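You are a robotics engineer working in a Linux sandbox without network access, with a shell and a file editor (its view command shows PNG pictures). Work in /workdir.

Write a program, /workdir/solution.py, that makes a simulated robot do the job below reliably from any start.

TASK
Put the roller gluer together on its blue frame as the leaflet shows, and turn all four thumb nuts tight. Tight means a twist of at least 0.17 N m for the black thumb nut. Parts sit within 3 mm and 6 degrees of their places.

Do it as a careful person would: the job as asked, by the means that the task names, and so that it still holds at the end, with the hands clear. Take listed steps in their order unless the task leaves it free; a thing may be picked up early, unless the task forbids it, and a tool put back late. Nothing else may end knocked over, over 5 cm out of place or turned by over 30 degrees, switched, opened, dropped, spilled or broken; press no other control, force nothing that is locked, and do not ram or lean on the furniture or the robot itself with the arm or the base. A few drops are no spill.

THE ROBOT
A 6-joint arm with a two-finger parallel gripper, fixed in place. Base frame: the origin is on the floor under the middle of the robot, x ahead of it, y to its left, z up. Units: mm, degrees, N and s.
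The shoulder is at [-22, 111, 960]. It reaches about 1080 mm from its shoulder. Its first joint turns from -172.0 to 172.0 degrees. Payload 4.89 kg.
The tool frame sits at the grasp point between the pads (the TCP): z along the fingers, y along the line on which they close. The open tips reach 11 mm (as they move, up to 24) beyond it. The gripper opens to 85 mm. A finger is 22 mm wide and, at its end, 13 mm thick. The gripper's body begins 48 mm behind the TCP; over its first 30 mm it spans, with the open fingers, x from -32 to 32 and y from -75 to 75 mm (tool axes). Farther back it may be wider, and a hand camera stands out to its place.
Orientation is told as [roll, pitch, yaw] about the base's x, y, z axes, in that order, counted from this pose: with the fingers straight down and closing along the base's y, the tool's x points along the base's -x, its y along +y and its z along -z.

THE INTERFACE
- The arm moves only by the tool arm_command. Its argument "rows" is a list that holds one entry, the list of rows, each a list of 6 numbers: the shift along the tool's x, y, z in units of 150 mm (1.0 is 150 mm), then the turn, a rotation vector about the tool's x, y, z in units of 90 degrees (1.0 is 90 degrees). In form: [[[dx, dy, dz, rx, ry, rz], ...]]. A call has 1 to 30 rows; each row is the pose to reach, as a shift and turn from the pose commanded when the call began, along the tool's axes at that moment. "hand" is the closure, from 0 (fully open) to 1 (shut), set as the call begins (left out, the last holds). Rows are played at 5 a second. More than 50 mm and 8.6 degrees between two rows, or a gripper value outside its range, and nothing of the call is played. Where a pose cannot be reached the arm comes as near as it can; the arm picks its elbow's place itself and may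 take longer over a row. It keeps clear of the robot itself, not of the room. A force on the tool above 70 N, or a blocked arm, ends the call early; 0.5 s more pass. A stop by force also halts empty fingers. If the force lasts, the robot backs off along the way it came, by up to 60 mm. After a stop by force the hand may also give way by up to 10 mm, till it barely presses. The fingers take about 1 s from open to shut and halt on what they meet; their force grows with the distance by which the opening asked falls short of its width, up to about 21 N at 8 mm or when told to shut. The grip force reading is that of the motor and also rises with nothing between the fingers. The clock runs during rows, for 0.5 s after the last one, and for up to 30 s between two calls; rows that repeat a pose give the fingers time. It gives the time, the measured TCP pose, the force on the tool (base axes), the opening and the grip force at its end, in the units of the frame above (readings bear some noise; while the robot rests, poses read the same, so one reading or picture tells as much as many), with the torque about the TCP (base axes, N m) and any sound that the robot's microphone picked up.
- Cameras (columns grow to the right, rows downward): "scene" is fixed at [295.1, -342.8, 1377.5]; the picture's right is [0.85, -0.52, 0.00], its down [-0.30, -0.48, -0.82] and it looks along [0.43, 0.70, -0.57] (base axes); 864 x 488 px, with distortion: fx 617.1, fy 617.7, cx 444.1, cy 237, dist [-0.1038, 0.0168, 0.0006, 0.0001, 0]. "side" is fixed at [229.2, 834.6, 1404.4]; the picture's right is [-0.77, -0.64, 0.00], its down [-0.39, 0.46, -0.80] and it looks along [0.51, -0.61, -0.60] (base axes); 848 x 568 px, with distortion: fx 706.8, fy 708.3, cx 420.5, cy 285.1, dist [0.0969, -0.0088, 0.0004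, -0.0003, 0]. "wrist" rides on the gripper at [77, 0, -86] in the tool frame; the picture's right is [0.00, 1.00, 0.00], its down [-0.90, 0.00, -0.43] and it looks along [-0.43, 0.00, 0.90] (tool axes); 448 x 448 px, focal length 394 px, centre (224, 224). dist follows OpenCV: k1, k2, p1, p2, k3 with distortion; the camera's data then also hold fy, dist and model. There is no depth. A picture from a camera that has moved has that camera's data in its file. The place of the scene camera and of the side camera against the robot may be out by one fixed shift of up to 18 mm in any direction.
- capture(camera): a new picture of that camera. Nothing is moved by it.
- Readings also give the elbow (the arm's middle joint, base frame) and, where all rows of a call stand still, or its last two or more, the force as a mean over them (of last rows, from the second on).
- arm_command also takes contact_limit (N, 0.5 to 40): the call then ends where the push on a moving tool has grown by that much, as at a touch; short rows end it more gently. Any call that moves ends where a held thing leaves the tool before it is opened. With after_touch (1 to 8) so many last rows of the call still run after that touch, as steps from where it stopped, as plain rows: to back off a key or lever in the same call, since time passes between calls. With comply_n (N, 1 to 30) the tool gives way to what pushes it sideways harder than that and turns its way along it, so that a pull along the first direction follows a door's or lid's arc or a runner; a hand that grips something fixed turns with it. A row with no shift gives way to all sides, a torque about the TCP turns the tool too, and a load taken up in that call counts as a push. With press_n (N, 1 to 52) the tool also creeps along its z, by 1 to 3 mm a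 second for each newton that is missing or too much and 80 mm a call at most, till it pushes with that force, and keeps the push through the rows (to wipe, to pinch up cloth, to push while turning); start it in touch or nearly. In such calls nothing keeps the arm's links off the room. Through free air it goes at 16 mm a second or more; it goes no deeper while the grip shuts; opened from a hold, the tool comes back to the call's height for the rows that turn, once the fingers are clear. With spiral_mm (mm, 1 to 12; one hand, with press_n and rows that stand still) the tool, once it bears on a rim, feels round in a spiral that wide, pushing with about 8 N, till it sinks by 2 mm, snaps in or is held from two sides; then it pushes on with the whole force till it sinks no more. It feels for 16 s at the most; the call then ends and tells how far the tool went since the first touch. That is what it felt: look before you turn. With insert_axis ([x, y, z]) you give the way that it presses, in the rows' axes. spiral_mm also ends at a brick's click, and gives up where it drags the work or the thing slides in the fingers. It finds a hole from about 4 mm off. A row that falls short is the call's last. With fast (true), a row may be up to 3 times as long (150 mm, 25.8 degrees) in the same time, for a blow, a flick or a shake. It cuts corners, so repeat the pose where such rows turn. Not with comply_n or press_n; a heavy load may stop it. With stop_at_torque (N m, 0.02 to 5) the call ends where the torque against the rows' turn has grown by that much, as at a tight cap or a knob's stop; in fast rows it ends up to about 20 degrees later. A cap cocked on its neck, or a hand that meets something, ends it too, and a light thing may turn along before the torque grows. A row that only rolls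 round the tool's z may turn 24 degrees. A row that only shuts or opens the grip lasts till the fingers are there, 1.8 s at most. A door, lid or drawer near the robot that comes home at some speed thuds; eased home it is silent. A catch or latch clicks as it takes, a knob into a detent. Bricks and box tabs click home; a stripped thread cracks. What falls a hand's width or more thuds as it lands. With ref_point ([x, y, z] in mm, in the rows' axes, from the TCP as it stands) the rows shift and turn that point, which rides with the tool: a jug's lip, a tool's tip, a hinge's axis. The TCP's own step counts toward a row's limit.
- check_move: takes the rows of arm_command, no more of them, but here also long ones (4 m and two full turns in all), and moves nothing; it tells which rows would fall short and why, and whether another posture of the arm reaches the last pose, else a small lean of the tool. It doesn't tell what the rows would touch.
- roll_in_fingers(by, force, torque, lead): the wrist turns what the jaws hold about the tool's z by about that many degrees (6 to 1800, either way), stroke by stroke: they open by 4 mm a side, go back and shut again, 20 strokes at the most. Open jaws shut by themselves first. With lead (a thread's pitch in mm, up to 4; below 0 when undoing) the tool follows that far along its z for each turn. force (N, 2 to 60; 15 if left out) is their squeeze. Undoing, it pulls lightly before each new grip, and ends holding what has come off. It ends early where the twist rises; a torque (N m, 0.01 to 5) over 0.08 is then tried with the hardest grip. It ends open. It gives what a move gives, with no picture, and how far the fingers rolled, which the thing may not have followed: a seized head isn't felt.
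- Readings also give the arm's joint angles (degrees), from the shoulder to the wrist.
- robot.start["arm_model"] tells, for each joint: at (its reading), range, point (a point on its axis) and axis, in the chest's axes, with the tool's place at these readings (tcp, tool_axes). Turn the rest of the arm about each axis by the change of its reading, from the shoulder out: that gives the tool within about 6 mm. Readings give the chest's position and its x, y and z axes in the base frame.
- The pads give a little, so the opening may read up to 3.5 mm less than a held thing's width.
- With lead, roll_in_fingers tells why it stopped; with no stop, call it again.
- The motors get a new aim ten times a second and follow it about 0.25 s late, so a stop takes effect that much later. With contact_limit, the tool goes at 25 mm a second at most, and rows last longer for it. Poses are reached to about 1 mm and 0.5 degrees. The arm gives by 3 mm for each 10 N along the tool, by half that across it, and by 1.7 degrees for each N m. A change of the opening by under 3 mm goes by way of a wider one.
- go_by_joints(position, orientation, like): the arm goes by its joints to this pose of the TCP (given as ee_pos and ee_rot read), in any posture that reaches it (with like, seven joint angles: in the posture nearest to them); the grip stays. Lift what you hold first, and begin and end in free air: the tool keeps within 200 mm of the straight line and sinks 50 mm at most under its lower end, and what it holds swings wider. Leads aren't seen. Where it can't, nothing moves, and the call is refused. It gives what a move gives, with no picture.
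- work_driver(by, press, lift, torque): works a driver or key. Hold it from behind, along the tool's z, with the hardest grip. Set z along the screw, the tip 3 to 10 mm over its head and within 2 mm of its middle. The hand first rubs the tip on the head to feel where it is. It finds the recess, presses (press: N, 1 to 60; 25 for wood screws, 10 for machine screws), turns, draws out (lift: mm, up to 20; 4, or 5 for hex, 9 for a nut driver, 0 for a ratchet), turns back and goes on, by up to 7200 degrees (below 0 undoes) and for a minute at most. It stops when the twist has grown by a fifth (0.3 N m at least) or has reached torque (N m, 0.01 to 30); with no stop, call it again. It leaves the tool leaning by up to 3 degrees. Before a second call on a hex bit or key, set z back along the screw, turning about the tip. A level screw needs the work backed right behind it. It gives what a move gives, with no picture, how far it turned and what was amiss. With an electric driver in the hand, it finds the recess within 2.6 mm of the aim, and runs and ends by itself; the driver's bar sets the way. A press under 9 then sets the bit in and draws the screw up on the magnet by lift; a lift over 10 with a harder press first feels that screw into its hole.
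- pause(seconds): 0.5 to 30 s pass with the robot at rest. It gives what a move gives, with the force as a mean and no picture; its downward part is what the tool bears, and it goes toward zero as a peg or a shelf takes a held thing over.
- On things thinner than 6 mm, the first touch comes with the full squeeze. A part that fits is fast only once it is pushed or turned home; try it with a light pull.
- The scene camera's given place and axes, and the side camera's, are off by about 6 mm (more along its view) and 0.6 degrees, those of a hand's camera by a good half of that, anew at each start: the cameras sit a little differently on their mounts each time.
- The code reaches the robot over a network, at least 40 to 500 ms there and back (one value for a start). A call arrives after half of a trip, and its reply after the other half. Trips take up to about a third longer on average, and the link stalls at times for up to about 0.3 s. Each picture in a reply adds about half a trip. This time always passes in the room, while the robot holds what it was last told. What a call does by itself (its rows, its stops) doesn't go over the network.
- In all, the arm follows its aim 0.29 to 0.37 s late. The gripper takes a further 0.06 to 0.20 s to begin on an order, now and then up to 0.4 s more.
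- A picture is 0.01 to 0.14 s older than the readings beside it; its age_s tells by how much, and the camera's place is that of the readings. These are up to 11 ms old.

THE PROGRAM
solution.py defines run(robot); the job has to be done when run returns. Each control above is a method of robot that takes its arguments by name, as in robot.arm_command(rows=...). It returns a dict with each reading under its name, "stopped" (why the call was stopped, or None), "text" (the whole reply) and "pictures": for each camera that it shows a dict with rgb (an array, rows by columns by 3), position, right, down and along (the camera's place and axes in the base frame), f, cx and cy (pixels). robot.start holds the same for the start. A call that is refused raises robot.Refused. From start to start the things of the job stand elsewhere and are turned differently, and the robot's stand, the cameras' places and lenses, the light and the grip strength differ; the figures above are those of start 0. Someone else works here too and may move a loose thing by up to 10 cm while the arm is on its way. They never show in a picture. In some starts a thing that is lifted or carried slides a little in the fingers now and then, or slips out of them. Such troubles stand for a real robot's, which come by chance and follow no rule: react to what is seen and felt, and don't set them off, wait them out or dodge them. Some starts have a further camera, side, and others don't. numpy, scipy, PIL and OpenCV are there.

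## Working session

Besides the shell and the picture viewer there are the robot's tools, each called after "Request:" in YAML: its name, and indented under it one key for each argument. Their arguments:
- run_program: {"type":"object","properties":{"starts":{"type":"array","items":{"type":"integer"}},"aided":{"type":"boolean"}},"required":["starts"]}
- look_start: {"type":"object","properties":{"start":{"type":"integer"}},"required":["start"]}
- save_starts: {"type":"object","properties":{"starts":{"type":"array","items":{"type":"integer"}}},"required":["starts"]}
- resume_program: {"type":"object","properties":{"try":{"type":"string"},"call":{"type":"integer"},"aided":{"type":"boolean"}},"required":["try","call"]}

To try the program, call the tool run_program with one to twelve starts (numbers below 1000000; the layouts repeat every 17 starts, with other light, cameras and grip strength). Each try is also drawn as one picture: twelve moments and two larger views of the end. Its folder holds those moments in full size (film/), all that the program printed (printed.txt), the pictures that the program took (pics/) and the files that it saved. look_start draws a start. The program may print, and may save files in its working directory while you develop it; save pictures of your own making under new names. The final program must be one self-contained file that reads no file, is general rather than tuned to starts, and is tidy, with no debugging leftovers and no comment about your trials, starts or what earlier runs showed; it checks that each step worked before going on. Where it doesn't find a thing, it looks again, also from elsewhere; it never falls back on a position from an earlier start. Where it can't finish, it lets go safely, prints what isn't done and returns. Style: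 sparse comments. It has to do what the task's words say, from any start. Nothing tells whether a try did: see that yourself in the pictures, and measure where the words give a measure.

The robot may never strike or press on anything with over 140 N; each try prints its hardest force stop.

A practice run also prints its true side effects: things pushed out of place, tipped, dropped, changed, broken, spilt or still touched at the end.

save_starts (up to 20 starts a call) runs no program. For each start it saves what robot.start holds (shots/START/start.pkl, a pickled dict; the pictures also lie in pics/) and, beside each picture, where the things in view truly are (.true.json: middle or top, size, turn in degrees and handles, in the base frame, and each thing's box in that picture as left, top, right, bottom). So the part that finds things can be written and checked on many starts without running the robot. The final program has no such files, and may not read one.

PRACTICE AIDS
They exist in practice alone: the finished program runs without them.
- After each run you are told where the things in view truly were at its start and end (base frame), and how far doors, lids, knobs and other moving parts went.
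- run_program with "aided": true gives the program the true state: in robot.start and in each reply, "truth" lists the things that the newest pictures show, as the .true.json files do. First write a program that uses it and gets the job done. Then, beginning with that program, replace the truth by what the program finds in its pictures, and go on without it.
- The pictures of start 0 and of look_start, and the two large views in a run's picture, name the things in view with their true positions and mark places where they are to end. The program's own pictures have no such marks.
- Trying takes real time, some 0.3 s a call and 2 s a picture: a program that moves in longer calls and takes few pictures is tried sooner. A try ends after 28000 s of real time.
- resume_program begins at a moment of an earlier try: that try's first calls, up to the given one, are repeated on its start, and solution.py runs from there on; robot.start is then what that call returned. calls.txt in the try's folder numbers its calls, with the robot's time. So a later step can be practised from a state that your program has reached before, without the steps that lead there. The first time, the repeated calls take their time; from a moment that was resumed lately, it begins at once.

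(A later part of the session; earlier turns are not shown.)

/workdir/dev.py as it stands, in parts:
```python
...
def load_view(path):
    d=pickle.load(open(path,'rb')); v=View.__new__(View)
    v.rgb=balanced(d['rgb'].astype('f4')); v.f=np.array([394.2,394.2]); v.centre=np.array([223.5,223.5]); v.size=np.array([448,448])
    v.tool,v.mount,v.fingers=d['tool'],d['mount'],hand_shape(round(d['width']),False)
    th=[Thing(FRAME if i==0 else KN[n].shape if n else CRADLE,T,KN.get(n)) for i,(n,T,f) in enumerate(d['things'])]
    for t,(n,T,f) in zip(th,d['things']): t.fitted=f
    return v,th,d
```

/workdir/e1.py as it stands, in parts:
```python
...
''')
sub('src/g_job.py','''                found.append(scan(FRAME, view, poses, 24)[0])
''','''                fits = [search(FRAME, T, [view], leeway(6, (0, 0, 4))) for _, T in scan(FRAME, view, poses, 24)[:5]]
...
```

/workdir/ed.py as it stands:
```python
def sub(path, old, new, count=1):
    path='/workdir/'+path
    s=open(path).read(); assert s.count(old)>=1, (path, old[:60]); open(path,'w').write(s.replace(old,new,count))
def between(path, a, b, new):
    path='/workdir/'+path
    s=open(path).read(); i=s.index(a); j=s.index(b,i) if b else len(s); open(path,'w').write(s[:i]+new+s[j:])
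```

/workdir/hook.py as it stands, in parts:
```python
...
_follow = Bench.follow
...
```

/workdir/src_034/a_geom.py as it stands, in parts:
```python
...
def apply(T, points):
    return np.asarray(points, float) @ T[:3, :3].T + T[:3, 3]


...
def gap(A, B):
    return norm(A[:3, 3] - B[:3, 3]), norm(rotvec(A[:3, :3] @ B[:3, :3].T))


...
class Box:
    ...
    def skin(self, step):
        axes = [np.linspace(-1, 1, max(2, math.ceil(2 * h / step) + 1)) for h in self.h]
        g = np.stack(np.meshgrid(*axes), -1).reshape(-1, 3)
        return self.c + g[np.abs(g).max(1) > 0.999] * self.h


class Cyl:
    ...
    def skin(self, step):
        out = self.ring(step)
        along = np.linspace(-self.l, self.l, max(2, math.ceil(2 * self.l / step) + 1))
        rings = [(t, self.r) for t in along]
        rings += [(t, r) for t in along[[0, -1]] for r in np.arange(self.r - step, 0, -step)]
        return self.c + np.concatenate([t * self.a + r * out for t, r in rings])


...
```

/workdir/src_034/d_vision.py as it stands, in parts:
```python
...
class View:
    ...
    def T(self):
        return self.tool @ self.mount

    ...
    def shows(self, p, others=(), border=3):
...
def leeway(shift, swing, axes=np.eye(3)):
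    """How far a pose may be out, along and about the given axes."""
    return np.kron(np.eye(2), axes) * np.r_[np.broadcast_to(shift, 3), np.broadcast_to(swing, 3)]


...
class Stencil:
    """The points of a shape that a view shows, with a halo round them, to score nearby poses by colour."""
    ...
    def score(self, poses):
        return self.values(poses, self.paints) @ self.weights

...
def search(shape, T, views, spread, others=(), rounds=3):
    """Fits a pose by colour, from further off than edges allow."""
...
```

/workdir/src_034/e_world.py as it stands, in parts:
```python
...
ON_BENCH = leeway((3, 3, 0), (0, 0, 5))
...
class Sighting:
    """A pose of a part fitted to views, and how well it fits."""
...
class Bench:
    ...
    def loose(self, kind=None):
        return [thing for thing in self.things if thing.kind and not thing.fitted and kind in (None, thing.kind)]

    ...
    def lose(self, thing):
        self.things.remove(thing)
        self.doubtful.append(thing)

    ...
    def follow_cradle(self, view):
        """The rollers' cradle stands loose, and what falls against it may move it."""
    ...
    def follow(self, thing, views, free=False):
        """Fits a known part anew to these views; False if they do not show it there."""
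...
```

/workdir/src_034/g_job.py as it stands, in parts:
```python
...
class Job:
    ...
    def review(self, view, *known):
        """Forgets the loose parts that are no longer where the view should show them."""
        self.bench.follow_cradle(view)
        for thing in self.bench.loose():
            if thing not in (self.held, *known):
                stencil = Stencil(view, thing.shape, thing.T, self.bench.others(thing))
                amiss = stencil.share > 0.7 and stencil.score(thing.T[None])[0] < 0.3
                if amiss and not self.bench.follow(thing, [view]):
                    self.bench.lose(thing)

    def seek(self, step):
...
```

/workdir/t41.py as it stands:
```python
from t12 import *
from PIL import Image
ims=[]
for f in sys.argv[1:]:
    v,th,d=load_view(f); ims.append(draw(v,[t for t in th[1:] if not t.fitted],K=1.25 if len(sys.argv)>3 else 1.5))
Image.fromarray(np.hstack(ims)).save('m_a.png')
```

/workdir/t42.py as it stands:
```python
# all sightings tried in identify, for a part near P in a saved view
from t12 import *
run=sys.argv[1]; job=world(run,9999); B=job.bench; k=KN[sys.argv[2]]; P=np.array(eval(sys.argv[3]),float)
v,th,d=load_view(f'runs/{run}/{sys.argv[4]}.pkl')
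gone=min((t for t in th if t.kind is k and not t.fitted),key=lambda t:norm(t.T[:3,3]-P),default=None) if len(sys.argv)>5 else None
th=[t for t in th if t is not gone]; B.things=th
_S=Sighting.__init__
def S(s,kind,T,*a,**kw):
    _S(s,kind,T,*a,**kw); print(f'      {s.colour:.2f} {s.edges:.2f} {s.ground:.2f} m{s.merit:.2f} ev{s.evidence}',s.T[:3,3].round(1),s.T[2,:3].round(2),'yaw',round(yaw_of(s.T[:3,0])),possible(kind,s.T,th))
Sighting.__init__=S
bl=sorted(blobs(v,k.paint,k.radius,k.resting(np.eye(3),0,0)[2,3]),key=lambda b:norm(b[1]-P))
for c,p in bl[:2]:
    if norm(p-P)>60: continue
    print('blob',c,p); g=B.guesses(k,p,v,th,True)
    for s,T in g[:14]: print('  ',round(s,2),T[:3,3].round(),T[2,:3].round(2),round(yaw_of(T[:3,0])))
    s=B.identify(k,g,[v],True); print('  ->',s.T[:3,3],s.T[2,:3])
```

```bash
cd /workdir && cat src/b_model.py src/c_arm.py; ls runs/034_start356 | head -100
```

```text
# ---------------------------------------------------------------- the kit

BENCH = 740.0
POST_STUDS = ((52, 19.5), (-52, -19.5))
FEED_STUDS = ((26, -68), (26, -123))


def frame_shape():
    solids = [Box((0, 0, 5.15), (147.2, 88.2, 10.3), "blue"), Box((10.3, -89.7, 5.15), (58.3, 95.2, 10.3), "blue"),
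              Box((11, -92.85, 31.8), (45.3, 79.2, 53.5), "blue")]
    for i in (-1, 1):
        solids += [Box((52 * i, 0, 14.3), (11.6, 30, 18.6), "blue"),
                   Box((24.8 * i, 0, 10.8), (2.1, 38.3, 11.7), "blue"),
                   Box((0, 37.8 * i, 10.8), (28.2, 2.1, 11.7), "blue")]
        for j in (-1, 1):
            solids += [Box((52 * i, 19.5 * j, 55.1), (10.8, 12.7, 100.3), "blue"),
                       Cyl((67 * i, 36 * j, 11), 2, 6.8, 3, "pale")]
    solids += [Cyl((x, y, 114.65), 2, 5.85, 29.3, "pale") for x, y in POST_STUDS]
    solids += [Cyl((x, y, 68.3), 2, 5.85, 36.6, "pale") for x, y in FEED_STUDS]
    return Shape(solids, step=3.0)


def cradle_shape():
    walls = [Box((52 * i, 0, 18.5), (12, 109, 37), "wood") for i in (-1, 1)]
    return Shape([Box((0, 0, 2.8), (116, 109, 5.6), "wood"), *walls],
                 [Box((52 * i, 28 * j, 34), (12.02, 12.4, 6.02)) for i in (-1, 1) for j in (-1, 1)], step=3.0)


def bearing_shape(height, paint, notches):
    flanges = [Box((8.1 * i, 0, 0), (3, 34, height), paint) for i in (-1, 1)]
    cuts = [cut for k in notches for cut in (Cyl((0, 0, height / 2 * k), 0, 10.4, 19.22),
                                             Box((0, 0, (height / 2 + 0.49) * k), (19.22, 10.4, 1)))]
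    return Shape([Box((0, 0, 0), (13.2, 24, height), paint), *flanges], cuts, step=1.5)


def roller_shape(diameter, length, paint, handwheel):
    solids = [Cyl((0, 0, 0), 0, diameter, length, paint), Cyl((0, 0, 0), 0, 16, 82, "pale")]
    if handwheel:
        return Shape(solids + [Cyl((9, 0, 0), 0, 10, 144, "pale"), Cyl((84, 0, 0), 0, 41.6, 11.4, "black")])
    return Shape(solids + [Cyl((0, 0, 0), 0, 10, 126, "pale")])


def pan_shape():
    walls = [Box((20.5 * i, 0, 0), (2.4, 69.8, 24), "orange") for i in (-1, 1)]
    ends = [Box((0, 33.6 * i, 0), (43.4, 2.6, 24), "orange") for i in (-1, 1)]
    return Shape([Box((0, 0, -10.6), (41.4, 67.8, 2.8), "orange"), *walls, *ends])


def holes(places, diameter, depth, z=0):
    return [Cyl((x, y, z), 2, diameter, depth + 0.02) for x, y in places]


def tip_reach(width):
    """How far the finger tips stand beyond the TCP."""
    return np.sqrt(57.15 ** 2 - (np.minimum(width, 86) / 2 - 4.9) ** 2) - 32.5


@functools.lru_cache(None)
def hand_shape(width, whole=True):
    tip, y = tip_reach(width), width / 2
    solids = []
    for i in (-1, 1):
        solids += [Box((0, i * (y + 3.3), tip - 19), (22, 6.6, 38)), Box((0, i * (y + 10), tip - 23), (15, 7, 46)),
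                   Box((0, i * (y + 17), tip - 52), (27, 28, 19)), Box((0, i * (y + 7), tip - 48), (39, 13, 18))]
    if whole:
        for i in (-1, 1):
            solids += [Box((0, i * (y + 6.5), tip - 8), (22, 13, 16)),
                       Box((0, i * (y + 31.5), tip - 0.2 * width - 46), (13, 14, 40)),
                       Box((0, i * (min(y, 34) + 25), -50), (27, 38, 30)), Box((0, i * 56, -79), (27, 38, 34))]
        solids += [Box((0, 0, -66), (40, 2 * max(y + 8, 38), 36)), Cyl((0, 0, -66), 2, 64, 36),
                   Cyl((0, 0, -163), 2, 78, 158), Box((79.5, 0, -101.5), (33, 26, 41)),
                   Box((-42, 0, -101.5), (22, 40, 35))]
    return Shape(solids, step=10.0)


class Kind:
    """A sort of part.

    grips: (middle, closing axis, width, half size of the patch that the pads can bear on)
    same: axes about which a half turn changes nothing
    rests: the turns by which it can lie other than upright
    spin: the axis of a round part
    """

    def __init__(self, name, count, shape, grips, same, rests, spin=None):
        self.name, self.count, self.shape, self.grips, self.spin = name, count, shape, grips, spin
        self.paint = shape.solids[0].paint
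        self.same = [np.eye(3)] + [turn(axis, 180) for axis in same]
        self.rests = [np.eye(3)] + [turn(axis, degrees) for axis, degrees in rests]
        body = shape.solids[0].skin(4.0) if spin is X else shape.skin
        self.radius = math.sqrt(np.ptp(body[:, 0]) * np.ptp(body[:, 1]) / math.pi)

    def resting(self, R, x, y):
        return pose((x, y, -(self.shape.skin @ R[2]).min()), R)


def bearing(name, height, paint, notches):
    grips = [((0, 0, 0), X, 19.2, (0, 17, height / 2)), ((0, 0, 0), Y, 34, (9.6, 0, height / 2))]
    both = len(notches) == 2
    return Kind(name, 2, bearing_shape(height, paint, notches), grips, [Z, X, Y] if both else [Z],
                [(X, 90), (Y, 90)] + ([] if both else [(X, 180)]))


def roller(name, diameter, length, paint, handwheel):
    grips = [((0, 0, 0), Y, diameter, (length / 2, 0, 0)),
             ((0, 0, diameter / 4 + 4), X, length, (0, 8, diameter / 4 - 4.5))]
    grips += [((x, 0, 0), Y, 16, (8, 0, 0)) for x in (length / 2 + 14, -length / 2 - 14)]
    return Kind(name, 1, roller_shape(diameter, length, paint, handwheel), grips, [] if handwheel else [Z], [], spin=X)


FRAME, CRADLE = frame_shape(), cradle_shape()
LOWER = bearing("brass lower bearing", 21, "brass", [1])
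MIDDLE = bearing("white middle bearing", 41, "pale", [-1, 1])
TOP = bearing("red top bearing", 21, "red", [-1])
GLUE_ROLLER = roller("brass glue roller", 47.6, 17.4, "brass", True)
PRESS_ROLLER = roller("green press roller", 32, 44, "green", False)
PAN = Kind("orange glue pan", 1, pan_shape(),
           [((0, 0, 0), Y, 70, (22, 0, 12)), ((0, 0, 0), X, 44, (0, 35, 12)),
            *(((20.5 * i, 0, 0), X, 2.6, (0, 32, 12)) for i in (-1, 1)),
            *(((0, 33.5 * i, 0), Y, 2.6, (19, 0, 12)) for i in (-1, 1))],
           same=[Z], rests=[(X, 180), (Y, 90), (X, 90)])
BRIDGE = Kind("silver bridge plate", 1,
              Shape([Box((0, 0, -9), (128, 58, 8), "pale"), Box((0, 0, 3), (39, 11.6, 20), "pale")],
                    holes(POST_STUDS, 7.6, 8, -9)),
              [((0, 0, 4), Y, 11.6, (19.5, 0, 9)), ((0, 0, -9), Y, 58, (64, 0, 4))],
              same=[Z], rests=[(X, 142), (X, 180), (Y, 90)])
FEED = Kind("cream feed plate", 1,
            Shape([Box((0, 0, 0), (58, 102, 10), "pale")], holes(((17, -36), (17, 19)), 7.5, 10)),
            [((0, 0, 0), X, 58, (0, 51, 5))],
            same=[], rests=[(Y, 180), (X, 90)])
BAR = Kind("purple guide bar", 1,
           Shape([Box((0, 0, 0), (18, 80, 14), "purple")], holes(((0, -27.5), (0, 27.5)), 7.5, 14)),
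           [((0, 0, 0), X, 18, (0, 40, 7)), ((0, 0, 0), Z, 14, (9, 40, 0)), ((0, 0, 0), Y, 80, (9, 0, 7))],
           same=[Z, X, Y], rests=[(Y, 90)])
BUFFER = Kind("yellow rubber buffer", 2,
              Shape([Cyl((0, 0, 0), 2, 18, 10, "yellow")], holes([(0, 0)], 7.1, 10), step=1.0),
              [((0, 0, 0), Y, 18, (0, 0, 5))],
              same=[X], rests=[(X, 90)], spin=Z)
NUT = Kind("black thumb nut", 4,
           Shape([Cyl((0, 0, 2.35), 2, 22.8, 11.2, "black"), Cyl((0, 0, -5), 2, 13.5, 6, "brass")],
                 holes([(0, 0)], 6.1, 16), step=1.0),
           [((0, 0, 2.1), Y, 23.5, (0, 0, 5.9))],
           same=[], rests=[(X, 180), (X, 90)], spin=Z)
KINDS = [PRESS_ROLLER, GLUE_ROLLER, PAN, BAR, TOP, BUFFER, LOWER, BRIDGE, FEED, MIDDLE, NUT]

# The leaflet's steps: the part, its place, how far above that it first meets the frame, and how far it may be
# left to slide down by itself.
Step = collections.namedtuple("Step", "kind goal entry slide", defaults=(0,))
HOVER = 6
STEPS = [Step(PAN, flat(0, 0, 23), 6, 4),
         *(Step(LOWER, flat(x, 0, 34.5), 81.5, 28) for x in (-52, 52)),
         Step(GLUE_ROLLER, flat(0, 0, 45), 66),
         *(Step(MIDDLE, flat(x, 0, 65.5), 60.5) for x in (-52, 52)),
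         Step(PRESS_ROLLER, flat(0, 0, 85.2), 25.8),
         *(Step(TOP, flat(x, 0, 96.5), 19.5) for x in (-52, 52)),
         Step(BRIDGE, flat(0, 0, 120), 23),
         *(Step(BUFFER, flat(x, y, 120), 15) for x, y in POST_STUDS),
         *(Step(NUT, flat(x, y, 133), 5) for x, y in POST_STUDS),
         Step(FEED, flat(9, -87, 64), 28.5),
         Step(BAR, flat(26, -95.5, 76), 18.5),
         *(Step(NUT, flat(x, y, 91), 4.5) for x, y in FEED_STUDS)]


class Thing:
    def __init__(self, shape, T, kind=None):
        self.shape, self.T, self.kind = shape, T, kind
        self.fitted, self.tight, self.moves, self.shunned, self.cached = False, False, 0, [], (None, None)

    def relief(self):
        """The lowest corner of the thing's outline in plan, and its heights from there in cells of 1 mm."""
        if self.cached[0] is not self.T:
            plan = apply(self.T, self.shape.skin)[:, :2]
            lo, hi = np.floor(plan.min(0)).astype(int) - 1, np.ceil(plan.max(0)).astype(int) + 2
            above = np.stack(np.meshgrid(*map(np.arange, lo, hi), [500], indexing="ij"), -1)[:, :, 0]
            depth = self.shape.cast(apply(inv(self.T), above), -self.T[2, :3])[0]
            self.cached = self.T, (lo, np.maximum(500 - depth, 0))
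        return self.cached[1]

    def hides(self, eye, p):
        back = inv(self.T)
        return self.shape.hides(apply(back, eye), apply(back, p))


# ---------------------------------------------------------------- the arm

UPPER_ARM, FOREARM, SIDE_OFFSET, WRIST_LINK, HAND_LENGTH = 425.0, 392.0, 134.0, 100.0, 242.0
TIGHTENING_TORQUE, ENOUGH_TORQUE, THREAD_PITCH = 0.25, 0.195, 1.0


def closure(width):
    return float(np.clip(1 - width / 85, 0, 1))


class Arm:
    """Poses are told in the working axes, into which origin takes the base frame."""

    def __init__(self, robot):
        self.robot, start = robot, robot.start
        self.origin, self.mount, self.offsets, self.view = flat(0, 0, -BENCH), GIVEN_MOUNT.copy(), [], None
        first_joint = np.array(start["arm_model"]["point"][0]) @ np.array(start["chest axes"])
        self.shoulder = apply(self.origin, start["chest position"] + first_joint)
        self.barred = []
        self.note(start)

    def note(self, reply):
        R = Rotation.from_euler("xyz", reply["ee_rot"], degrees=True).as_matrix() @ DOWN
        self.reading = pose(reply["ee_pos"], R)
        self.width, self.force = reply["grip_width"], self.origin[:3, :3] @ reply["contact_force"]
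        self.stopped, self.text = reply.get("stopped"), reply["text"]
        if "robot's body" in self.text:
            self.barred.append(self.links(self.tool[:3, 3], self.tool[:3, 2])[2] @ self.origin[:3, :3])

    @property
    def tool(self):
        return self.origin @ shifted(self.reading, np.median(self.offsets, 0) if self.offsets else 0)

    @property
    def downward(self):
        return [float(v) for v in -self.tool[2, :3]]

    def rebase(self, F):
        self.origin, self.shoulder = inv(F) @ self.origin, apply(inv(F), self.shoulder)

    def look(self):
        view = View(self.robot.capture(camera="wrist")["pictures"]["wrist"], self.origin, self.mount, self.width)
        self.offsets.append((inv(self.origin) @ view.tool - self.reading)[:3, 3])
        self.view = view
        return view

    def would_show(self, T, points, others):
        view = copy.copy(self.view)
        view.tool = T
        return view.shows(points, others, border=12).mean()

    def links(self, p, z):
        """For a TCP and tool axis: the arm plane's normal, the last link's direction, and the forearm's end."""
        wrist = p - HAND_LENGTH * z - self.shoulder
        bearing = math.atan2(wrist[1], wrist[0]) - math.asin(SIDE_OFFSET / max(norm(wrist[:2]), SIDE_OFFSET))
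        side = np.array([-math.sin(bearing), math.cos(bearing), 0])
        out = unit(cross(z, side))
        return side, out, wrist - WRIST_LINK * out - SIDE_OFFSET * side

    def roll(self, T):
        out = self.links(T[:3, 3], T[:3, 2])[1]
        return math.degrees(math.atan2(T[:3, 0] @ cross(out, T[:3, 2]), -T[:3, 0] @ out))

    def rolled(self, p, z, roll):
        out = self.links(p, z)[1]
        x = turn(z, roll) @ -out
        return pose(p, np.column_stack([x, cross(z, x), z]))

    def slack(self, T):
        return UPPER_ARM + FOREARM - norm(self.links(T[:3, 3], T[:3, 2])[2])

    def reaches(self, T, spare=1.5):
        side, _, end = self.links(T[:3, 3], T[:3, 2])
        clear_of_stand = end @ cross(side, Z) > (170 if end[2] > -70 else 300)
        return (norm(end) < UPPER_ARM + FOREARM - spare and clear_of_stand and T[2, 2] < -0.3
                and abs(self.roll(T)) < 165 and all(norm(end - p @ self.origin[:3, :3].T) > 60 for p in self.barred))

    def within_reach(self, T):
        return shifted(T, 1.15 * max(1.5 - self.slack(T), 0) * unit((self.shoulder - T[:3, 3]) * (1, 1, 0)))

    def bones(self, T):
        """Points along the middle of the forearm and wrist."""
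        side, out, end = self.links(T[:3, 3], T[:3, 2])
        length = min(norm(end), UPPER_ARM + FOREARM)
        ahead = (UPPER_ARM ** 2 - FOREARM ** 2 + length ** 2) / (2 * length)
        elbow = unit(end) * ahead + cross(unit(end), side) * math.sqrt(max(UPPER_ARM ** 2 - ahead ** 2, 0))
        knee = end + SIDE_OFFSET * side
        return self.shoulder + np.concatenate([np.linspace(elbow, end, 13)[5:-1], np.linspace(end - 25 * side, knee, 6),
                                               np.linspace(knee - 10 * out, knee + WRIST_LINK * out, 4)])

    def line(self, A, B, step, swing=7.0):
        """Poses from A to B on a straight line, rolling the way that the last joint allows."""
        r0, r1 = self.roll(A), self.roll(B)
        if gap(A, B)[1] < 3:
            r1 = r0 + (r1 - r0 + 180) % 360 - 180
        n = max(1, math.ceil(max(norm(B[:3, 3] - A[:3, 3]) / step, gap(A, B)[1] / swing, abs(r1 - r0) / swing)))
        while True:
            poses = [self.rolled(A[:3, 3] + (B - A)[:3, 3] * t, unit(A[:3, 2] + (B - A)[:3, 2] * t), r0 + (r1 - r0) * t)
                     for t in np.arange(1, n + 1) / n]
            if all(gap(a, b)[1] < 8.2 for a, b in zip([A] + poses, poses)) or n > 150:
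                return poses
            n += 1 + n // 5

    def play(self, poses, **options):
        """Runs through the poses; False if something ended that early."""
        origin = self.tool
        for i in range(0, len(poses), 30):
            steps = [inv(origin) @ T for T in poses[i:i + 30]]
            rows = [[float(v) for v in np.r_[D[:3, 3] / 150, rotvec(D[:3, :3]) / 90]] for D in steps]
            self.note(self.robot.arm_command(rows=[rows], **options))
            if self.stopped or "out of reach" in self.text:
                return False
            origin = poses[i + len(rows) - 1]
        return True

    def rows(self, path, step):
        """Poses about this far apart along a path."""
        rows, last, before = [], self.tool, self.tool
        for corner in path:
            for T in self.line(before, corner, step / 3, 2.7):
                if gap(last, T)[0] > step or gap(last, T)[1] > 8:
                    rows, last = rows + [before], before
                before = T
            before = corner
        return rows + path[-1:]

    def move(self, T, step=30.0, rest=1, **options):
        return self.play(self.line(self.tool, T, step) + [T] * rest, **options)

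    def twist(self, degrees):
        """Screws a nut down; True once it is tight."""
        self.note(self.robot.roll_in_fingers(by=degrees, torque=TIGHTENING_TORQUE, lead=THREAD_PITCH))
        slipped = re.search(r"at about ([\d.]+) N m", self.text)
        return "rose to the torque" in self.text or bool(slipped) and float(slipped[1]) > ENOUGH_TORQUE

    def feel(self, press, radius):
        """Presses straight down and circles until what is held sinks in."""
        still = [[0.0] * 6] * 2
        self.note(self.robot.arm_command(rows=[still], press_n=press, spiral_mm=radius, insert_axis=self.downward))

    def grip(self, width):
        self.play([self.tool] * 2, hand=closure(width))
calls.txt
film
film.png
log.txt
o011.jpg
o014.jpg
o015.jpg
o016.jpg
o017.jpg
o018.jpg
o019.jpg
o020.jpg
o021.jpg
o022.jpg
o023.jpg
o024.jpg
o043.jpg
pics
printed.txt
solution.py
state0021.pkl
state0025.pkl
state0029.pkl
state0038.pkl
state0046.pkl
state0051.pkl
state0059.pkl
state0067.pkl
state0072.pkl
state0080.pkl
state0082.pkl
truth0.pkl
v011_follow.pkl
v012_seek.pkl
v013_seek.pkl
v014_follow.pkl
v015_held.pkl
v016_follow.pkl
v017_follow.pkl
v018_held.pkl
v019_follow.pkl
v020_follow.pkl
v021_follow.pkl
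v022_held.pkl
v023_follow.pkl
v024_follow.pkl
v025_seek.pkl
v026_seek.pkl
v027_seek.pkl
v028_seek.pkl
v029_seek.pkl
v030_seek.pkl
v031_seek.pkl
v032_seek.pkl
v033_seek.pkl
v034_seek.pkl
v035_seek.pkl
v036_seek.pkl
v037_seek.pkl
v038_seek.pkl
v039_seek.pkl
v040_seek.pkl
v041_seek.pkl
v042_seek.pkl
v043_follow.pkl
v043_seek.pkl
v044_seek.pkl
v045_seek.pkl
```

```bash
cd /workdir && tail -50 runs/034_start356/log.txt | cut -c1-220; cat t12.py; export OMP_NUM_THREADS=1; python t41.py runs/034_start356/v024_follow.pkl runs/034_start356/v025_seek.pkl runs/034_start356/v028_seek.pkl
```

```text
[59 728s] take <brass lower bearing [ 74.5 -79.2  10.5]> <plan c52 w34/47 G[-2.  0. 27.] t5 ASIDE> <step brass lower bearing [52.   0.  34.5]> .
[61 745s]    follow [20] brass lower bearing True (0.75 0.97 0.84 sh1.0) d [ 0.24 -0.05 -0.  ] [-0.  -0.   0.2]
[61 745s] close_in .
[62 748s]       play True to [ 77.   -79.55  37.05] err [0.55 0.11 0.01] 0.23 f [-0.2 -0.2 -0. ]
[62 748s]   = close_in True
[63 751s]   = take <plan c52 w34/47 G[-2.  0. 27.] t5 ASIDE>
[63 751s] lay_down
[66 777s]       play False to [-150.62    5.5    29.16] err [0.06 0.43 8.35] 0.29 f [-1.  -0.7 -0.4]
[67 782s] take <brass lower bearing [-151.9    8.5   10.5]> <plan c10 w19/32 G[ 0.  0. 24.] t0> <step brass lower bearing [52.   0.  34.5]> .
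[70 791s]    follow [21] brass lower bearing True (0.94 0.98 0.99 sh1.0) d [-0.37 -0.49  0.  ] [-0.   0.   0.4]
[70 791s] close_in .
[71 794s]       play True to [-152.26    8.03   34.46] err [-0.41  0.39  0.47] 0.19 f [-0.4 -0.3 -0.3]
[71 794s]   = close_in True
[72 796s]   = take <plan c10 w19/32 G[ 0.  0. 24.] t0>
[72 796s] insert <step brass lower bearing [52.   0.  34.5]>
[75 808s]    held 22 True (0.91 0.90 0.98 sh1.0) (0.91 0.93 0.98 sh1.0) (0.89 0.92 0.97 sh1.0) d [0.07 0.06 0.  ] [-0. -0.  0.] w 19.1 frame [-0.06 -0.39  0.03] 403 475
[75 808s] lower <step brass lower bearing [52.   0.  34.5]> . 24.244544503546962
[76 815s]       play True to [52.64 -0.45 83.37] err [-1.11  0.37  0.59] 0.20 f [ 0.3 -1.2 -0.8]
[76 815s]   = lower True
[76 815s]       at [-0.44  0.34 24.84] shift [-0.1  -0.36  0.  ]
[80 824s]    follow [23] brass lower bearing True (0.55 0.93 0.99 sh0.8) (0.59 0.54 0.99 sh0.8) d [-0.77  0.28 -1.2 ] [-0.1 -0.  -0.1]
[80 824s] ACCEPT 3 brass lower bearing [-0.45  0.02  0.11]
[80 826s] take <brass glue roller [183.  -54.6  23.8]> <plan c8 w48/61 G[ 0.  0. 13.] t0> <step brass glue roller [ 0.  0. 45.]> .
[82 832s]    follow [24] brass glue roller False (-0.00 0.08 0.83 sh1.0) (0.00 0.09 0.85 sh1.0) d [0. 0. 0.] [0. 0. 0.]
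[82 832s] lose <brass glue roller [183.  -54.6  23.8]>
[82 832s] seek <step brass glue roller [ 0.  0. 45.]>
[85 839s]    view 25 [183. -55.   0.] missing ['brass glue roller']
[88 854s]    view 26 [  0 -40  40] missing ['brass glue roller']
[90 900s]    view 27 [200 -30   0] missing ['brass glue roller']
[92 934s]    view 28 [200 170   0] missing ['brass glue roller']
[94 967s]    view 29 [  0 190   0] missing ['brass glue roller']
[96 1005s]    view 30 [-210  190    0] missing ['brass glue roller']
[98 1012s]    view 31 [-210  -30    0] missing ['brass glue roller']
[100 1019s]    view 32 [183. -55.   0.] missing ['brass glue roller']
[103 1035s]    view 33 [  0 -40  40] missing ['brass glue roller']
[105 1054s]    view 34 [200 -30   0] missing ['brass glue roller']
[107 1083s]    view 35 [200 170   0] missing ['brass glue roller']
[109 1108s]    view 36 [  0 190   0] missing ['brass glue roller']
[111 1147s]    view 37 [-210  190    0] missing ['brass glue roller']
[113 1155s]    view 38 [-210  -30    0] missing ['brass glue roller']
[115 1163s]    view 39 [183. -55.   0.] missing ['brass glue roller']
[118 1189s]    view 40 [  0 -40  40] missing ['brass glue roller']
[120 1205s]    view 41 [200 -30   0] missing ['brass glue roller']
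[122 1224s]    view 42 [200 170   0] missing ['brass glue roller']
[124 1246s]    view 43 [  0 190   0] missing ['brass glue roller']
[124 1246s]    follow [43] yellow rubber buffer True (0.37 0.72 0.69 sh1.0) (0.35 0.72 0.70 sh1.0) d [-1.28 -1.51  0.  ] [-0.  0.  0.]
[126 1260s]    view 44 [-210  190    0] missing ['brass glue roller']
[128 1267s]    view 45 [-210  -30    0] missing ['brass glue roller']
[128 1267s] withdraw
[129 1269s] END done 3
from dev import *
import sys
def world(run,state=None):
    n=int(run.split('start')[1]); st=ld.start(n if os.path.exists(f'shots/{n}') else n%17)
    class Fake: start=st
    job=Job(Fake); fs=sorted(glob.glob(f'runs/{run}/state*.pkl')); f=fs[0] if state is None else [x for x in fs if int(x[-8:-4])<=state][-1]
    d=pickle.load(open(f,'rb')); b,a=job.bench,job.arm
    for nm,T,fitted in d['things'][1:]:
        b.things.append(Thing(KN[nm].shape if nm else CRADLE,T,KN.get(nm))); b.things[-1].fitted=fitted
    b.bare,b.covered,b.foreign,job.done,job.grip_width,job.hold=d['bare'],d['covered'],d['foreign'],STEPS[:d['done']],d['grip_width'],d['hold']
    job.held=b.things[d['held']] if d['held'] else None
    a.origin,a.mount,a.offsets,a.shoulder=d['arm']; return job
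import os
if __name__=='__main__':
    job=world('021_start46'); a=job.arm; pan=job.bench.loose(PAN)[0]; sp=job.space(); p=sp.pick(pan,STEPS[0],job.site()); T=pan.T@p.G
    T=raised(T,9); print(T, a.shoulder, a.slack(T), sp.arm_overlap(T))
    B=a.bones(T)
    for q in B: print(q, FRAME.distance(q[None])[0].round(1))
    print(json.dumps(job.robot.start['arm_model'])[:1500])
```

View /workdir/m_a.png

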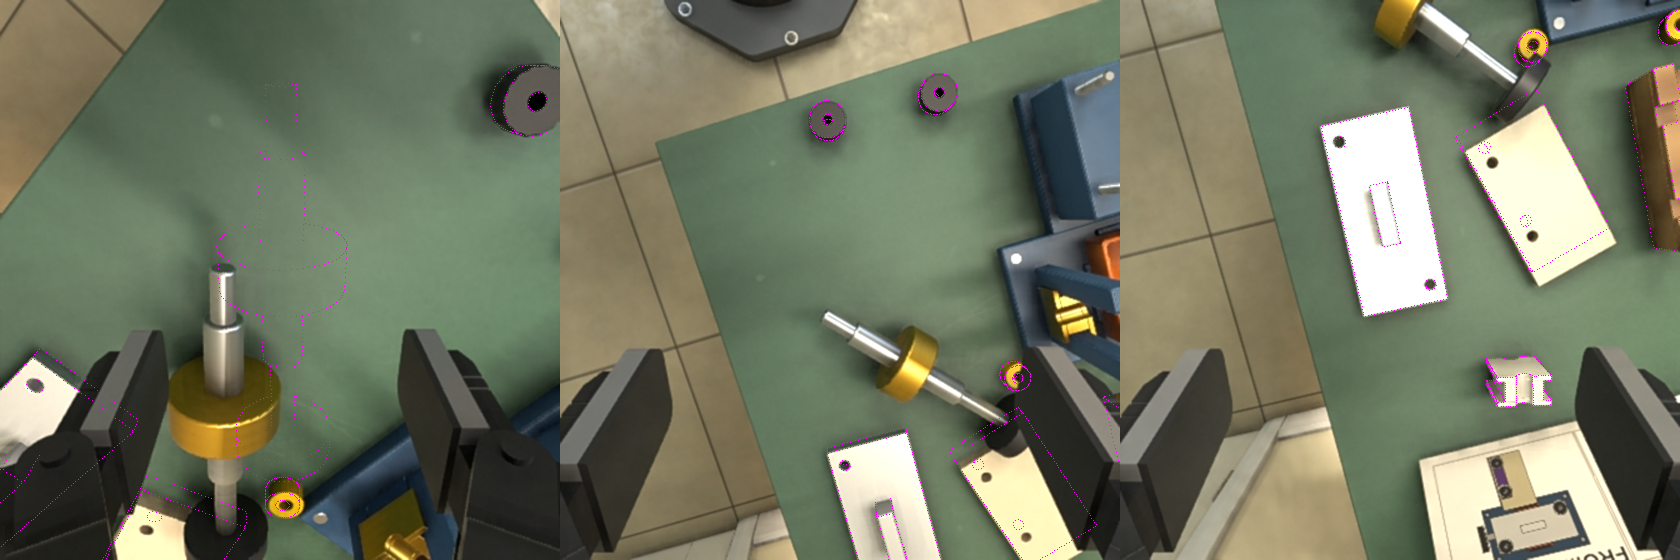

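```bash
cd /workdir && export OMP_NUM_THREADS=1; python t42.py 034_start356 'brass glue roller' '(147,18,24)' v027_seek | cut -c1-200; cat src/a_geom.py
```

```text
blob 0.35213342 [147.95   3.83  23.79]
   0.6 [158.   9.  24.] [0. 0. 1.] 135
   0.54 [155.   9.  24.] [0. 0. 1.] -45
   0.32 [158.   9.  24.] [0. 0. 1.] 120
   0.3 [158.   6.  24.] [0. 0. 1.] -60
      0.85 0.87 0.97 m2.02 ev209 [156.4   8.3  23.8] [-0.  0.  1.] yaw 132 False
      0.88 0.94 0.97 m2.13 ev253 [156.6   8.3  22.4] [-0.03 -0.    1.  ] yaw 132 False
      0.64 0.68 0.96 m1.63 ev115 [156.4   8.3  23.8] [ 0. -0.  1.] yaw -48 True
      0.65 0.66 0.97 m1.61 ev107 [156.7   8.3  22.1] [ 0.04 -0.    1.  ] yaw -48 True
      0.66 0.72 0.96 m1.67 ev135 [156.7   8.1  23.5] [ 0.02 -0.   -1.  ] yaw -48 True
      0.89 0.92 0.97 m2.12 ev240 [156.7   8.1  23.3] [-0.03  0.   -1.  ] yaw 132 False
      0.88 0.94 0.97 m2.12 ev250 [156.7   8.1  23.3] [-0.03 -0.    1.  ] yaw 132 False
  -> [156.66   8.12  23.25] [-0.03 -0.    1.  ]
blob 0.35058635 [161.85  16.78  23.79]
   0.63 [157.   9.  24.] [0. 0. 1.] 135
   0.52 [157.   9.  24.] [0. 0. 1.] -45
   0.31 [159.  12.  24.] [0. 0. 1.] -60
   0.31 [162.  12.  24.] [0. 0. 1.] 120
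      0.85 0.87 0.97 m2.02 ev209 [156.4   8.3  23.8] [-0. -0.  1.] yaw 132 False
      0.88 0.93 0.97 m2.12 ev249 [156.6   8.3  22.4] [-0.03 -0.    1.  ] yaw 132 False
      0.64 0.68 0.96 m1.63 ev115 [156.5   8.3  23.8] [ 0. -0.  1.] yaw -48 True
      0.64 0.67 0.97 m1.61 ev115 [156.7   8.2  22.9] [0.03 0.   1.  ] yaw -48 True
      0.66 0.71 0.96 m1.67 ev133 [156.7   8.1  23.6] [ 0.02 -0.   -1.  ] yaw -48 True
      0.89 0.92 0.97 m2.12 ev241 [156.7   8.1  23.3] [-0.03  0.   -1.  ] yaw 132 False
      0.88 0.94 0.97 m2.12 ev250 [156.7   8.1  23.2] [-0.03 -0.    1.  ] yaw 132 False
  -> [156.65   8.13  23.24] [-0.03 -0.    1.  ]
"""Puts the roller gluer together on its blue frame and turns its four thumb nuts tight.

The hand's camera finds the frame and the parts by fitting solid models to its pictures. Each part is then
gripped, measured in the fingers, lowered by feel, and looked at in its place before the next is begun.
Lengths are in mm and angles in degrees; poses are 4 x 4 matrices, in the frame's axes once it has been found.
"""
import collections
import contextlib
import copy
import functools
import itertools
import math
import re

import cv2
import numpy as np
from scipy import ndimage
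from scipy.spatial.transform import Rotation

X, Y, Z = np.eye(3)
DOWN = np.diag([-1.0, 1.0, -1.0])


# ---------------------------------------------------------------- poses

def turn(axis, degrees):
    return Rotation.from_rotvec(np.asarray(axis, float) * degrees, degrees=True).as_matrix()


def pose(p=(0, 0, 0), R=None):
    T = np.eye(4)
    T[:3, 3] = p
    if R is not None:
        T[:3, :3] = R
    return T


def flat(x, y, z, yaw=0.0):
    return pose((x, y, z), turn(Z, yaw))


def inv(T):
    return pose(-T[:3, :3].T @ T[:3, 3], T[:3, :3].T)


def apply(T, points):
    return np.asarray(points, float) @ T[:3, :3].T + T[:3, 3]


def shifted(T, by):
    return pose(T[:3, 3] + by, T[:3, :3])


def nudged(T, d):
    """T shifted by d[:3] and turned about its own origin by d[3:] degrees, in the outer axes."""
    return pose(T[:3, 3] + d[:3], turn(d[3:], 1) @ T[:3, :3])


def rotvec(R):
    return Rotation.from_matrix(R).as_rotvec(degrees=True)


def norm(v):
    return math.hypot(*v)


def cross(a, b):
    return np.array([a[1] * b[2] - a[2] * b[1], a[2] * b[0] - a[0] * b[2], a[0] * b[1] - a[1] * b[0]])


def unit(v):
    return np.asarray(v, float) / max(norm(v), 1e-12)


def angle(a, b):
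    return math.degrees(math.acos(np.clip(unit(a) @ unit(b), -1, 1)))


def yaw_of(v):
    return math.degrees(math.atan2(v[1], v[0]))


def gap(A, B):
    return norm(A[:3, 3] - B[:3, 3]), norm(rotvec(A[:3, :3] @ B[:3, :3].T))


# ---------------------------------------------------------------- solids

class Box:
    def __init__(self, centre, size, paint=None):
        self.c, self.h, self.paint = np.array(centre, float), np.array(size, float) / 2, paint

    def distance(self, p):
        q = np.abs(p - self.c) - self.h
        return np.linalg.norm(np.maximum(q, 0), axis=-1) + np.minimum(q.max(-1), 0)

    def span(self, o, d):
        middle, half = (self.c[:, None] - o) / d, self.h[:, None] / np.abs(d)
        return (middle - half).max(0), (middle + half).min(0)

    def edges(self, step):
        for k in range(3):
            n = max(2, round(2 * self.h[k] / step))
            for i in (-1, 1):
                for j in (-1, 1):
                    p = np.tile(np.roll([0.0, i, j], k), (n, 1))
                    p[:, k] = (np.arange(n) + 0.5) * 2 / n - 1
                    yield self.c + p * self.h, np.tile(np.eye(3)[k], (n, 1))

    def outline(self, eye, step):
        return []

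    def skin(self, step):
        axes = [np.linspace(-1, 1, max(2, math.ceil(2 * h / step) + 1)) for h in self.h]
        g = np.stack(np.meshgrid(*axes), -1).reshape(-1, 3)
        return self.c + g[np.abs(g).max(1) > 0.999] * self.h


class Cyl:
    def __init__(self, centre, axis, diameter, length, paint=None):
        self.c, self.k, self.r, self.l, self.paint = np.array(centre, float), axis, diameter / 2, length / 2, paint
        self.a, self.u, self.v = np.roll(np.eye(3), -axis, 0)

    def distance(self, p):
        p = p - self.c
        a, b = np.hypot(p @ self.u, p @ self.v) - self.r, np.abs(p[..., self.k]) - self.l
        return np.hypot(np.maximum(a, 0), np.maximum(b, 0)) + np.minimum(np.maximum(a, b), 0)

    def span(self, o, d):
        (oa, ou, ov), (da, du, dv) = ([w[(self.k + i) % 3] for i in range(3)] for w in (o - self.c[:, None], d))
        a, b = du * du + dv * dv, ou * du + ov * dv
        root = a * self.r ** 2 - (ou * dv - ov * du) ** 2
        s, middle, half = np.sqrt(np.maximum(root, 0)), -oa / da, self.l / np.abs(da)
        return np.maximum((-b - s) / a, middle - half), np.where(root > 0, np.minimum((s - b) / a, middle + half), -1e9)

    def ring(self, step):
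        t = np.linspace(0, 2 * np.pi, max(12, round(2 * np.pi * self.r / step)), endpoint=False)[:, None] + 0.1
        return np.cos(t) * self.u + np.sin(t) * self.v

    def edges(self, step):
        out = self.ring(step)
        for end in (-1, 1):
            yield self.c + end * self.l * self.a + self.r * out, np.cross(self.a, out)

    def outline(self, eye, step):
        e = eye - self.c
        e = e - (e @ self.a) * self.a
        if norm(e) < 1.2 * self.r:
            return []
        n = max(2, round(2 * self.l / step))
        line = self.c + ((np.arange(n) + 0.5) * 2 / n - 1)[:, None] * self.l * self.a
        cos = self.r / norm(e)
        side = np.cross(self.a, unit(e)) * math.sqrt(1 - cos * cos)
        return [(line + self.r * (cos * unit(e) + s * side), np.tile(self.a, (n, 1))) for s in (-1, 1)]

    def skin(self, step):
        out = self.ring(step)
        along = np.linspace(-self.l, self.l, max(2, math.ceil(2 * self.l / step) + 1))
        rings = [(t, self.r) for t in along]
        rings += [(t, r) for t in along[[0, -1]] for r in np.arange(self.r - step, 0, -step)]
        return self.c + np.concatenate([t * self.a + r * out for t, r in rings])


class Shape:
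    """A union of boxes and cylinders, less some cuts."""

    def __init__(self, solids, cuts=(), step=2.0):
        self.solids, self.cuts, self.step = solids, cuts, step
        found = [(p, t, np.full(len(p), i if i < len(solids) else 0))
                 for i, s in enumerate([*solids, *cuts]) for p, t in s.edges(step)]
        p, t, owner = map(np.concatenate, zip(*found))
        u = np.cross(t, np.where(np.abs(t[:, 2:]) > 0.9, X, Z))
        u = np.where(np.abs(t[:, :1]) + np.abs(t[:, 2:]) < 1e-6, X, u)
        u /= np.linalg.norm(u, axis=1, keepdims=True)
        v = np.cross(t, u)
        filled = sum(self.distance(p + 0.4 * (math.cos(a) * u + math.sin(a) * v)) < 0
                     for a in (np.arange(8) + 0.5) * np.pi / 4)
        crease = filled % 4 != 0
        self.points, self.tangents, self.owner = p[crease], t[crease], owner[crease]
        skin = np.concatenate([s.skin(4.0) for s in solids])
        self.skin = skin[self.distance(skin) < 0.005]
        self.lo, self.hi = self.skin.min(0), self.skin.max(0)
        self.radius = float(np.linalg.norm(self.skin, axis=1).max())
        self.bounds = Box((self.lo + self.hi) / 2, self.hi - self.lo + 1)
        self.corners = np.stack(np.meshgrid(*zip(self.lo, self.hi)), -1).reshape(-1, 3)

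    def distance(self, p):
        d = np.min([s.distance(p) for s in self.solids], 0)
        for cut in self.cuts:
            d = np.maximum(d, -cut.distance(p))
        return d

    def cast(self, o, d):
        """Where rays o + t d first meet the shape (inf for a miss), and which solid they meet."""
        shape = np.broadcast_shapes(o.shape, d.shape)
        o, d = (np.broadcast_to(w, shape).reshape(-1, 3).T.copy() for w in (o, np.where(np.abs(d) < 1e-7, 1e-7, d)))
        depth, which = np.full(d.shape[1], np.inf), np.zeros(d.shape[1], int)
        near, far = self.bounds.span(o, d)
        close = np.flatnonzero(near < far)
        if len(close):
            o, d, hits = o[:, close], d[:, close], []
            holes = [cut.span(o, d) for cut in self.cuts]
            for solid in self.solids:
                near, far = solid.span(o, d)
                for a, b in holes:
                    near = np.where((a <= near + 1e-6) & (b > near), b, near)
                hits.append(np.where((near < far - 1e-6) & (far > 0), near, np.inf))
            depth[close], which[close] = np.min(hits, 0), np.argmin(hits, 0)
        return depth.reshape(shape[:-1]), which.reshape(shape[:-1])

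    def hides(self, eye, p, slack=0.7):
        d = p - eye
        length = np.sqrt(np.einsum("ij,ij->i", d, d))
        return self.cast(eye, d / length[:, None])[0] < length - slack

    def seen_edges(self, eye):
        found = [(self.points, self.tangents, self.owner)]
        for i, solid in enumerate(self.solids):
            found += [(p, t, np.full(len(p), i)) for p, t in solid.outline(eye, self.step)]
        p, t, owner = map(np.concatenate, zip(*found))
        seen = ~self.hides(eye, p) & (self.distance(p) > -0.2)
        return p[seen], t[seen], owner[seen]
```

```bash
cd /workdir && cat > t70.py <<'E'
# which loose parts would a "nudged" rule refit?
from t12 import *
import random
fs=sorted(sum((glob.glob(f'runs/{r}/v*_seek.pkl')+glob.glob(f'runs/{r}/v*_follow.pkl') for r in sys.argv[1].split(',')),[]))
part=int(sys.argv[2]); fs=fs[part::2]; n=0; m=0; t0=time.time()
for f in fs:
    v,th,d=load_view(f)
    for i,t in enumerate(th):
        if not t.kind or t.fitted or i==d.get('index') or i==d['held']: continue
        o=[x for x in th if x is not t]
        if v.shows(apply(t.T,t.shape.skin[::7]),o).mean()<.4: continue
        st=Stencil(v,t.shape,t.T,o)
        if st.share<.6: continue
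        n+=1; sc=st.score(t.T[None])[0]
        s=Sighting(t.kind,t.T,[v],leeway((1,1,0),(0,0,1)),o,(3,1.5))
        if s.edges<.75:
            m+=1
            r=Sighting(t.kind,search(t.shape,t.T,[v],2*ON_BENCH,o)[0],[v],ON_BENCH,o)
            if r.merit>s.merit+.1: print(f[5:],t.kind.name,f'sh{st.share:.2f} sc{sc:.2f} | {s.colour:.2f} {s.edges:.2f} m{s.merit:.2f} -> {r.colour:.2f} {r.edges:.2f} m{r.merit:.2f} sound {r.sound}',np.round(gap(r.T,t.T),1),flush=True)
print(len(fs),'views',n,'checked',m,'searched',time.time()-t0)
E
export OMP_NUM_THREADS=1; (timeout 560 python t70.py '034*' 0 > /tmp/a0.txt & timeout 560 python t70.py '034*' 1 > /tmp/a1.txt; wait); sort /tmp/a0.txt /tmp/a1.txt | cut -c1-190
```

```text
034_start347/v012_seek.pkl orange glue pan sh1.00 sc-0.06 | -0.06 0.07 m0.31 -> 0.26 0.16 m0.71 sound False [32.7 18.5]
034_start353/v016_follow.pkl green press roller sh0.78 sc0.40 | 0.42 0.34 m1.06 -> 0.83 0.79 m1.93 sound True [4.2 0.2]
034_start353/v017_follow.pkl green press roller sh0.70 sc0.46 | 0.47 0.31 m1.08 -> 0.84 0.79 m1.93 sound True [3.5 0.2]
034_start353/v019_follow.pkl green press roller sh0.63 sc0.49 | 0.50 0.24 m1.04 -> 0.81 0.86 m1.97 sound True [3.3 0.1]
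034_start355/v048_seek.pkl black thumb nut sh1.00 sc-0.00 | -0.00 0.00 m0.30 -> 0.01 0.19 m0.50 sound False [25.3 16.3]
034_start356/v023_follow.pkl cream feed plate sh1.00 sc0.50 | 0.52 0.55 m1.37 -> 0.81 0.88 m1.99 sound True [11.1  0.5]
034_start356/v023_follow.pkl yellow rubber buffer sh1.00 sc0.73 | 0.85 0.70 m1.84 -> 0.84 0.89 m2.04 sound True [ 2.  12.6]
034_start356/v025_seek.pkl cream feed plate sh0.76 sc0.37 | 0.45 0.43 m1.18 -> 0.71 0.81 m1.82 sound True [11.5  0.5]
034_start356/v026_seek.pkl cream feed plate sh0.98 sc0.50 | 0.56 0.66 m1.52 -> 0.74 0.92 m1.96 sound True [11.3  0.4]
034_start356/v028_seek.pkl cream feed plate sh1.00 sc0.59 | 0.63 0.48 m1.41 -> 0.82 0.83 m1.95 sound True [11.1  0.4]
034_start356/v029_seek.pkl cream feed plate sh1.00 sc0.55 | 0.60 0.45 m1.35 -> 0.81 0.83 m1.94 sound True [11.3  0.5]
034_start356/v032_seek.pkl cream feed plate sh0.83 sc0.69 | 0.74 0.43 m1.47 -> 0.80 0.80 m1.90 sound True [11.4  0.5]
034_start356/v034_seek.pkl cream feed plate sh0.94 sc0.60 | 0.66 0.42 m1.37 -> 0.75 0.85 m1.89 sound True [11.5  0.5]
034_start356/v035_seek.pkl cream feed plate sh1.00 sc0.57 | 0.57 0.45 m1.32 -> 0.78 0.78 m1.86 sound True [11.3  0.5]
034_start356/v036_seek.pkl cream feed plate sh0.99 sc0.58 | 0.60 0.54 m1.44 -> 0.85 0.93 m2.08 sound True [10.9  0.5]
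034_start356/v040_seek.pkl cream feed plate sh0.88 sc0.77 | 0.77 0.47 m1.55 -> 0.83 0.78 m1.91 sound True [11.7  0.4]
034_start356/v041_seek.pkl cream feed plate sh0.77 sc0.59 | 0.55 0.46 m1.32 -> 0.74 0.81 m1.85 sound True [11.5  0.4]
034_start356/v042_seek.pkl cream feed plate sh1.00 sc0.67 | 0.63 0.53 m1.46 -> 0.83 0.89 m2.03 sound True [11.3  0.4]
034_start356/v043_follow.pkl cream feed plate sh1.00 sc0.57 | 0.57 0.53 m1.41 -> 0.79 0.99 m2.08 sound True [11.   0.5]
034_start356/v043_seek.pkl cream feed plate sh1.00 sc0.57 | 0.57 0.53 m1.41 -> 0.79 0.99 m2.08 sound True [11.   0.5]
241 views 380 checked 11 searched 46.26062369346619
241 views 436 checked 19 searched 49.878424644470215
```

```bash
cd /workdir && python - <<'E'
from ed import *
sub('src/g_job.py','''        """Forgets the loose parts that are no longer where the view should show them."""
        self.bench.follow_cradle(view)
        for thing in self.bench.loose():
            if thing not in (self.held, *known):
                stencil = Stencil(view, thing.shape, thing.T, self.bench.others(thing))
                amiss = stencil.share > 0.7 and stencil.score(thing.T[None])[0] < 0.3
                if amiss and not self.bench.follow(thing, [view]):
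                    self.bench.lose(thing)
''','''        """Fits anew the loose parts that have been nudged, and forgets those that are gone."""
        bench = self.bench
        bench.follow_cradle(view)
        for thing in [thing for thing in bench.loose() if thing not in (self.held, *known)]:
            others = bench.others(thing)
            stencil = Stencil(view, thing.shape, thing.T, others)
            if stencil.share < 0.7:
                continue
            if stencil.score(thing.T[None])[0] < 0.3:
                if not bench.follow(thing, [view]):
                    bench.lose(thing)
            elif Sighting(thing.kind, thing.T, [view], leeway((1, 1, 0), 1), others, (3, 1.5)).edges < 0.68:
                bench.follow(thing, [view])
''')
E
grep -n -B12 -A25 'drag' runs/034_start349/log.txt | cut -c1-260 | head -90; ls runs/034_start349/film | head -20
```

```text
1-[21 239s] survey 20 missing [] mount [ 75.5    0.21 -89.71] origin [574.95 205.25 740.41]
2-[21 439s] set_aside <yellow rubber buffer [ 61.7 -61.9   5. ]>
3-[21 450s] uncover <yellow rubber buffer [ 61.7 -61.9   5. ]> .
4:[21 540s] drag <yellow rubber buffer [ 61.7 -61.9   5. ]> . .
5-[22 557s]    arm_command {'hand': 0.9882352941176471} -> stops so far: 1, the hardest at 70 N | stopped in row 21: the force on the tool passed its limit at 70 N (the readings are from after the stop); the commanded pose is now the measured one
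6-[22 557s]       play False to [ 62.26 -62.3   45.74] err [-2.85 -1.05 19.64] 0.66 f [0.7 0.4 0.1]
7:[22 557s]   !! drag Upset 
8-[22 557s]   !! uncover Upset 
9-[22 557s]   !! set_aside Upset 
10-[22 557s] recover
11-[24 571s] set_aside <yellow rubber buffer [ 61.7 -61.9   5. ]>
12-[24 577s] uncover <yellow rubber buffer [ 61.7 -61.9   5. ]> .
13:[24 634s] drag <yellow rubber buffer [ 61.7 -61.9   5. ]> . .
14-[26 647s] lose <yellow rubber buffer [ 61.7 -61.9   5. ]>
15-[27 649s]       play False to [ 62.26 -62.3   29.74] err [-0.23  0.73  0.54] 0.34 f [-0.  -0.4  0.2]
16-[28 654s]       play True to [102.03 -61.57  30.28] err [-0.5   0.48  2.52] 0.32 f [-3.6  0.1  5.6]
17-[29 656s] seek <step orange glue pan [ 0.  0. 23.]>
18-[32 663s]    view 11 [ 62. -62.   0.] missing ['yellow rubber buffer']
19-[32 666s]    found True <yellow rubber buffer [ 98.2 -59.9   5. ]> up[-0.  0.  1.]
20-[32 666s] second_view <yellow rubber buffer [ 98.2 -59.9   5. ]> .
21-[34 671s]    view 12 [ 98. -60.   5.] missing []
22-[34 671s]   = second_view .
23-[34 671s] confirm <yellow rubber buffer [ 98.2 -59.9   5. ]> 11 12
24-[34 676s]    kept <yellow rubber buffer [ 98.2 -59.8   5. ]> up[-0.  0.  1.]
25-[34 718s] take <orange glue pan [-218.3  141.5   12. ]> <plan c12 w70/83 G[ 2.  0. 19.] t5> <step orange glue pan [ 0.  0. 23.]> .
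26-[36 731s]    follow [13] orange glue pan True (0.94 0.75 0.96 sh1.0) d [0.59 0.38 0.  ] [0.  0.  0.1]
27-[36 731s] close_in .
28-[37 734s]       play True to [-219.06  142.89   30.88] err [0.55 0.78 0.07] 0.34 f [ 0.2  0.1 -0.7]
29-[37 734s]   = close_in True
30-[38 736s]   = take <plan c12 w70/83 G[ 2.  0. 19.] t5>
31-[38 736s] insert <step orange glue pan [ 0.  0. 23.]>
32-[42 755s]    held 14 True (0.92 0.93 0.97 sh0.8) (0.90 0.92 0.97 sh0.8) (0.92 0.82 0.97 sh0.7) d [ 0.08 -0.31 -0.01] [-0. -0.  0.] w 70.1 frame [0.15 0.16 0.12] 434 603
33-[42 755s] lower <step orange glue pan [ 0.  0. 23.]> . 0
34-[43 757s]       play False to [ 1.72 -0.25 39.65] err [-0.19  0.3   3.6 ] 0.46 f [0.2 0.8 0.5]
35-[43 757s]   = lower True
36-[43 757s]       at [-0.2   0.37  1.1 ] shift [0.05 0.06 0.  ]
37-[47 765s]    follow [15] orange glue pan True (0.94 0.87 0.99 sh1.0) d [ 0.12 -0.03  0.58] [-0.5 -0.2  0.2]
38-[47 765s] ACCEPT 1 orange glue pan [-0.06 -0.03  0.02]
00_0s.png
01_33s.png
02_105s.png
03_156s.png
04_201s.png
05_256s.png
06_337s.png
07_428s.png
08_536s.png
09_812s.png
10_1071s.png
11_1344s.png
```

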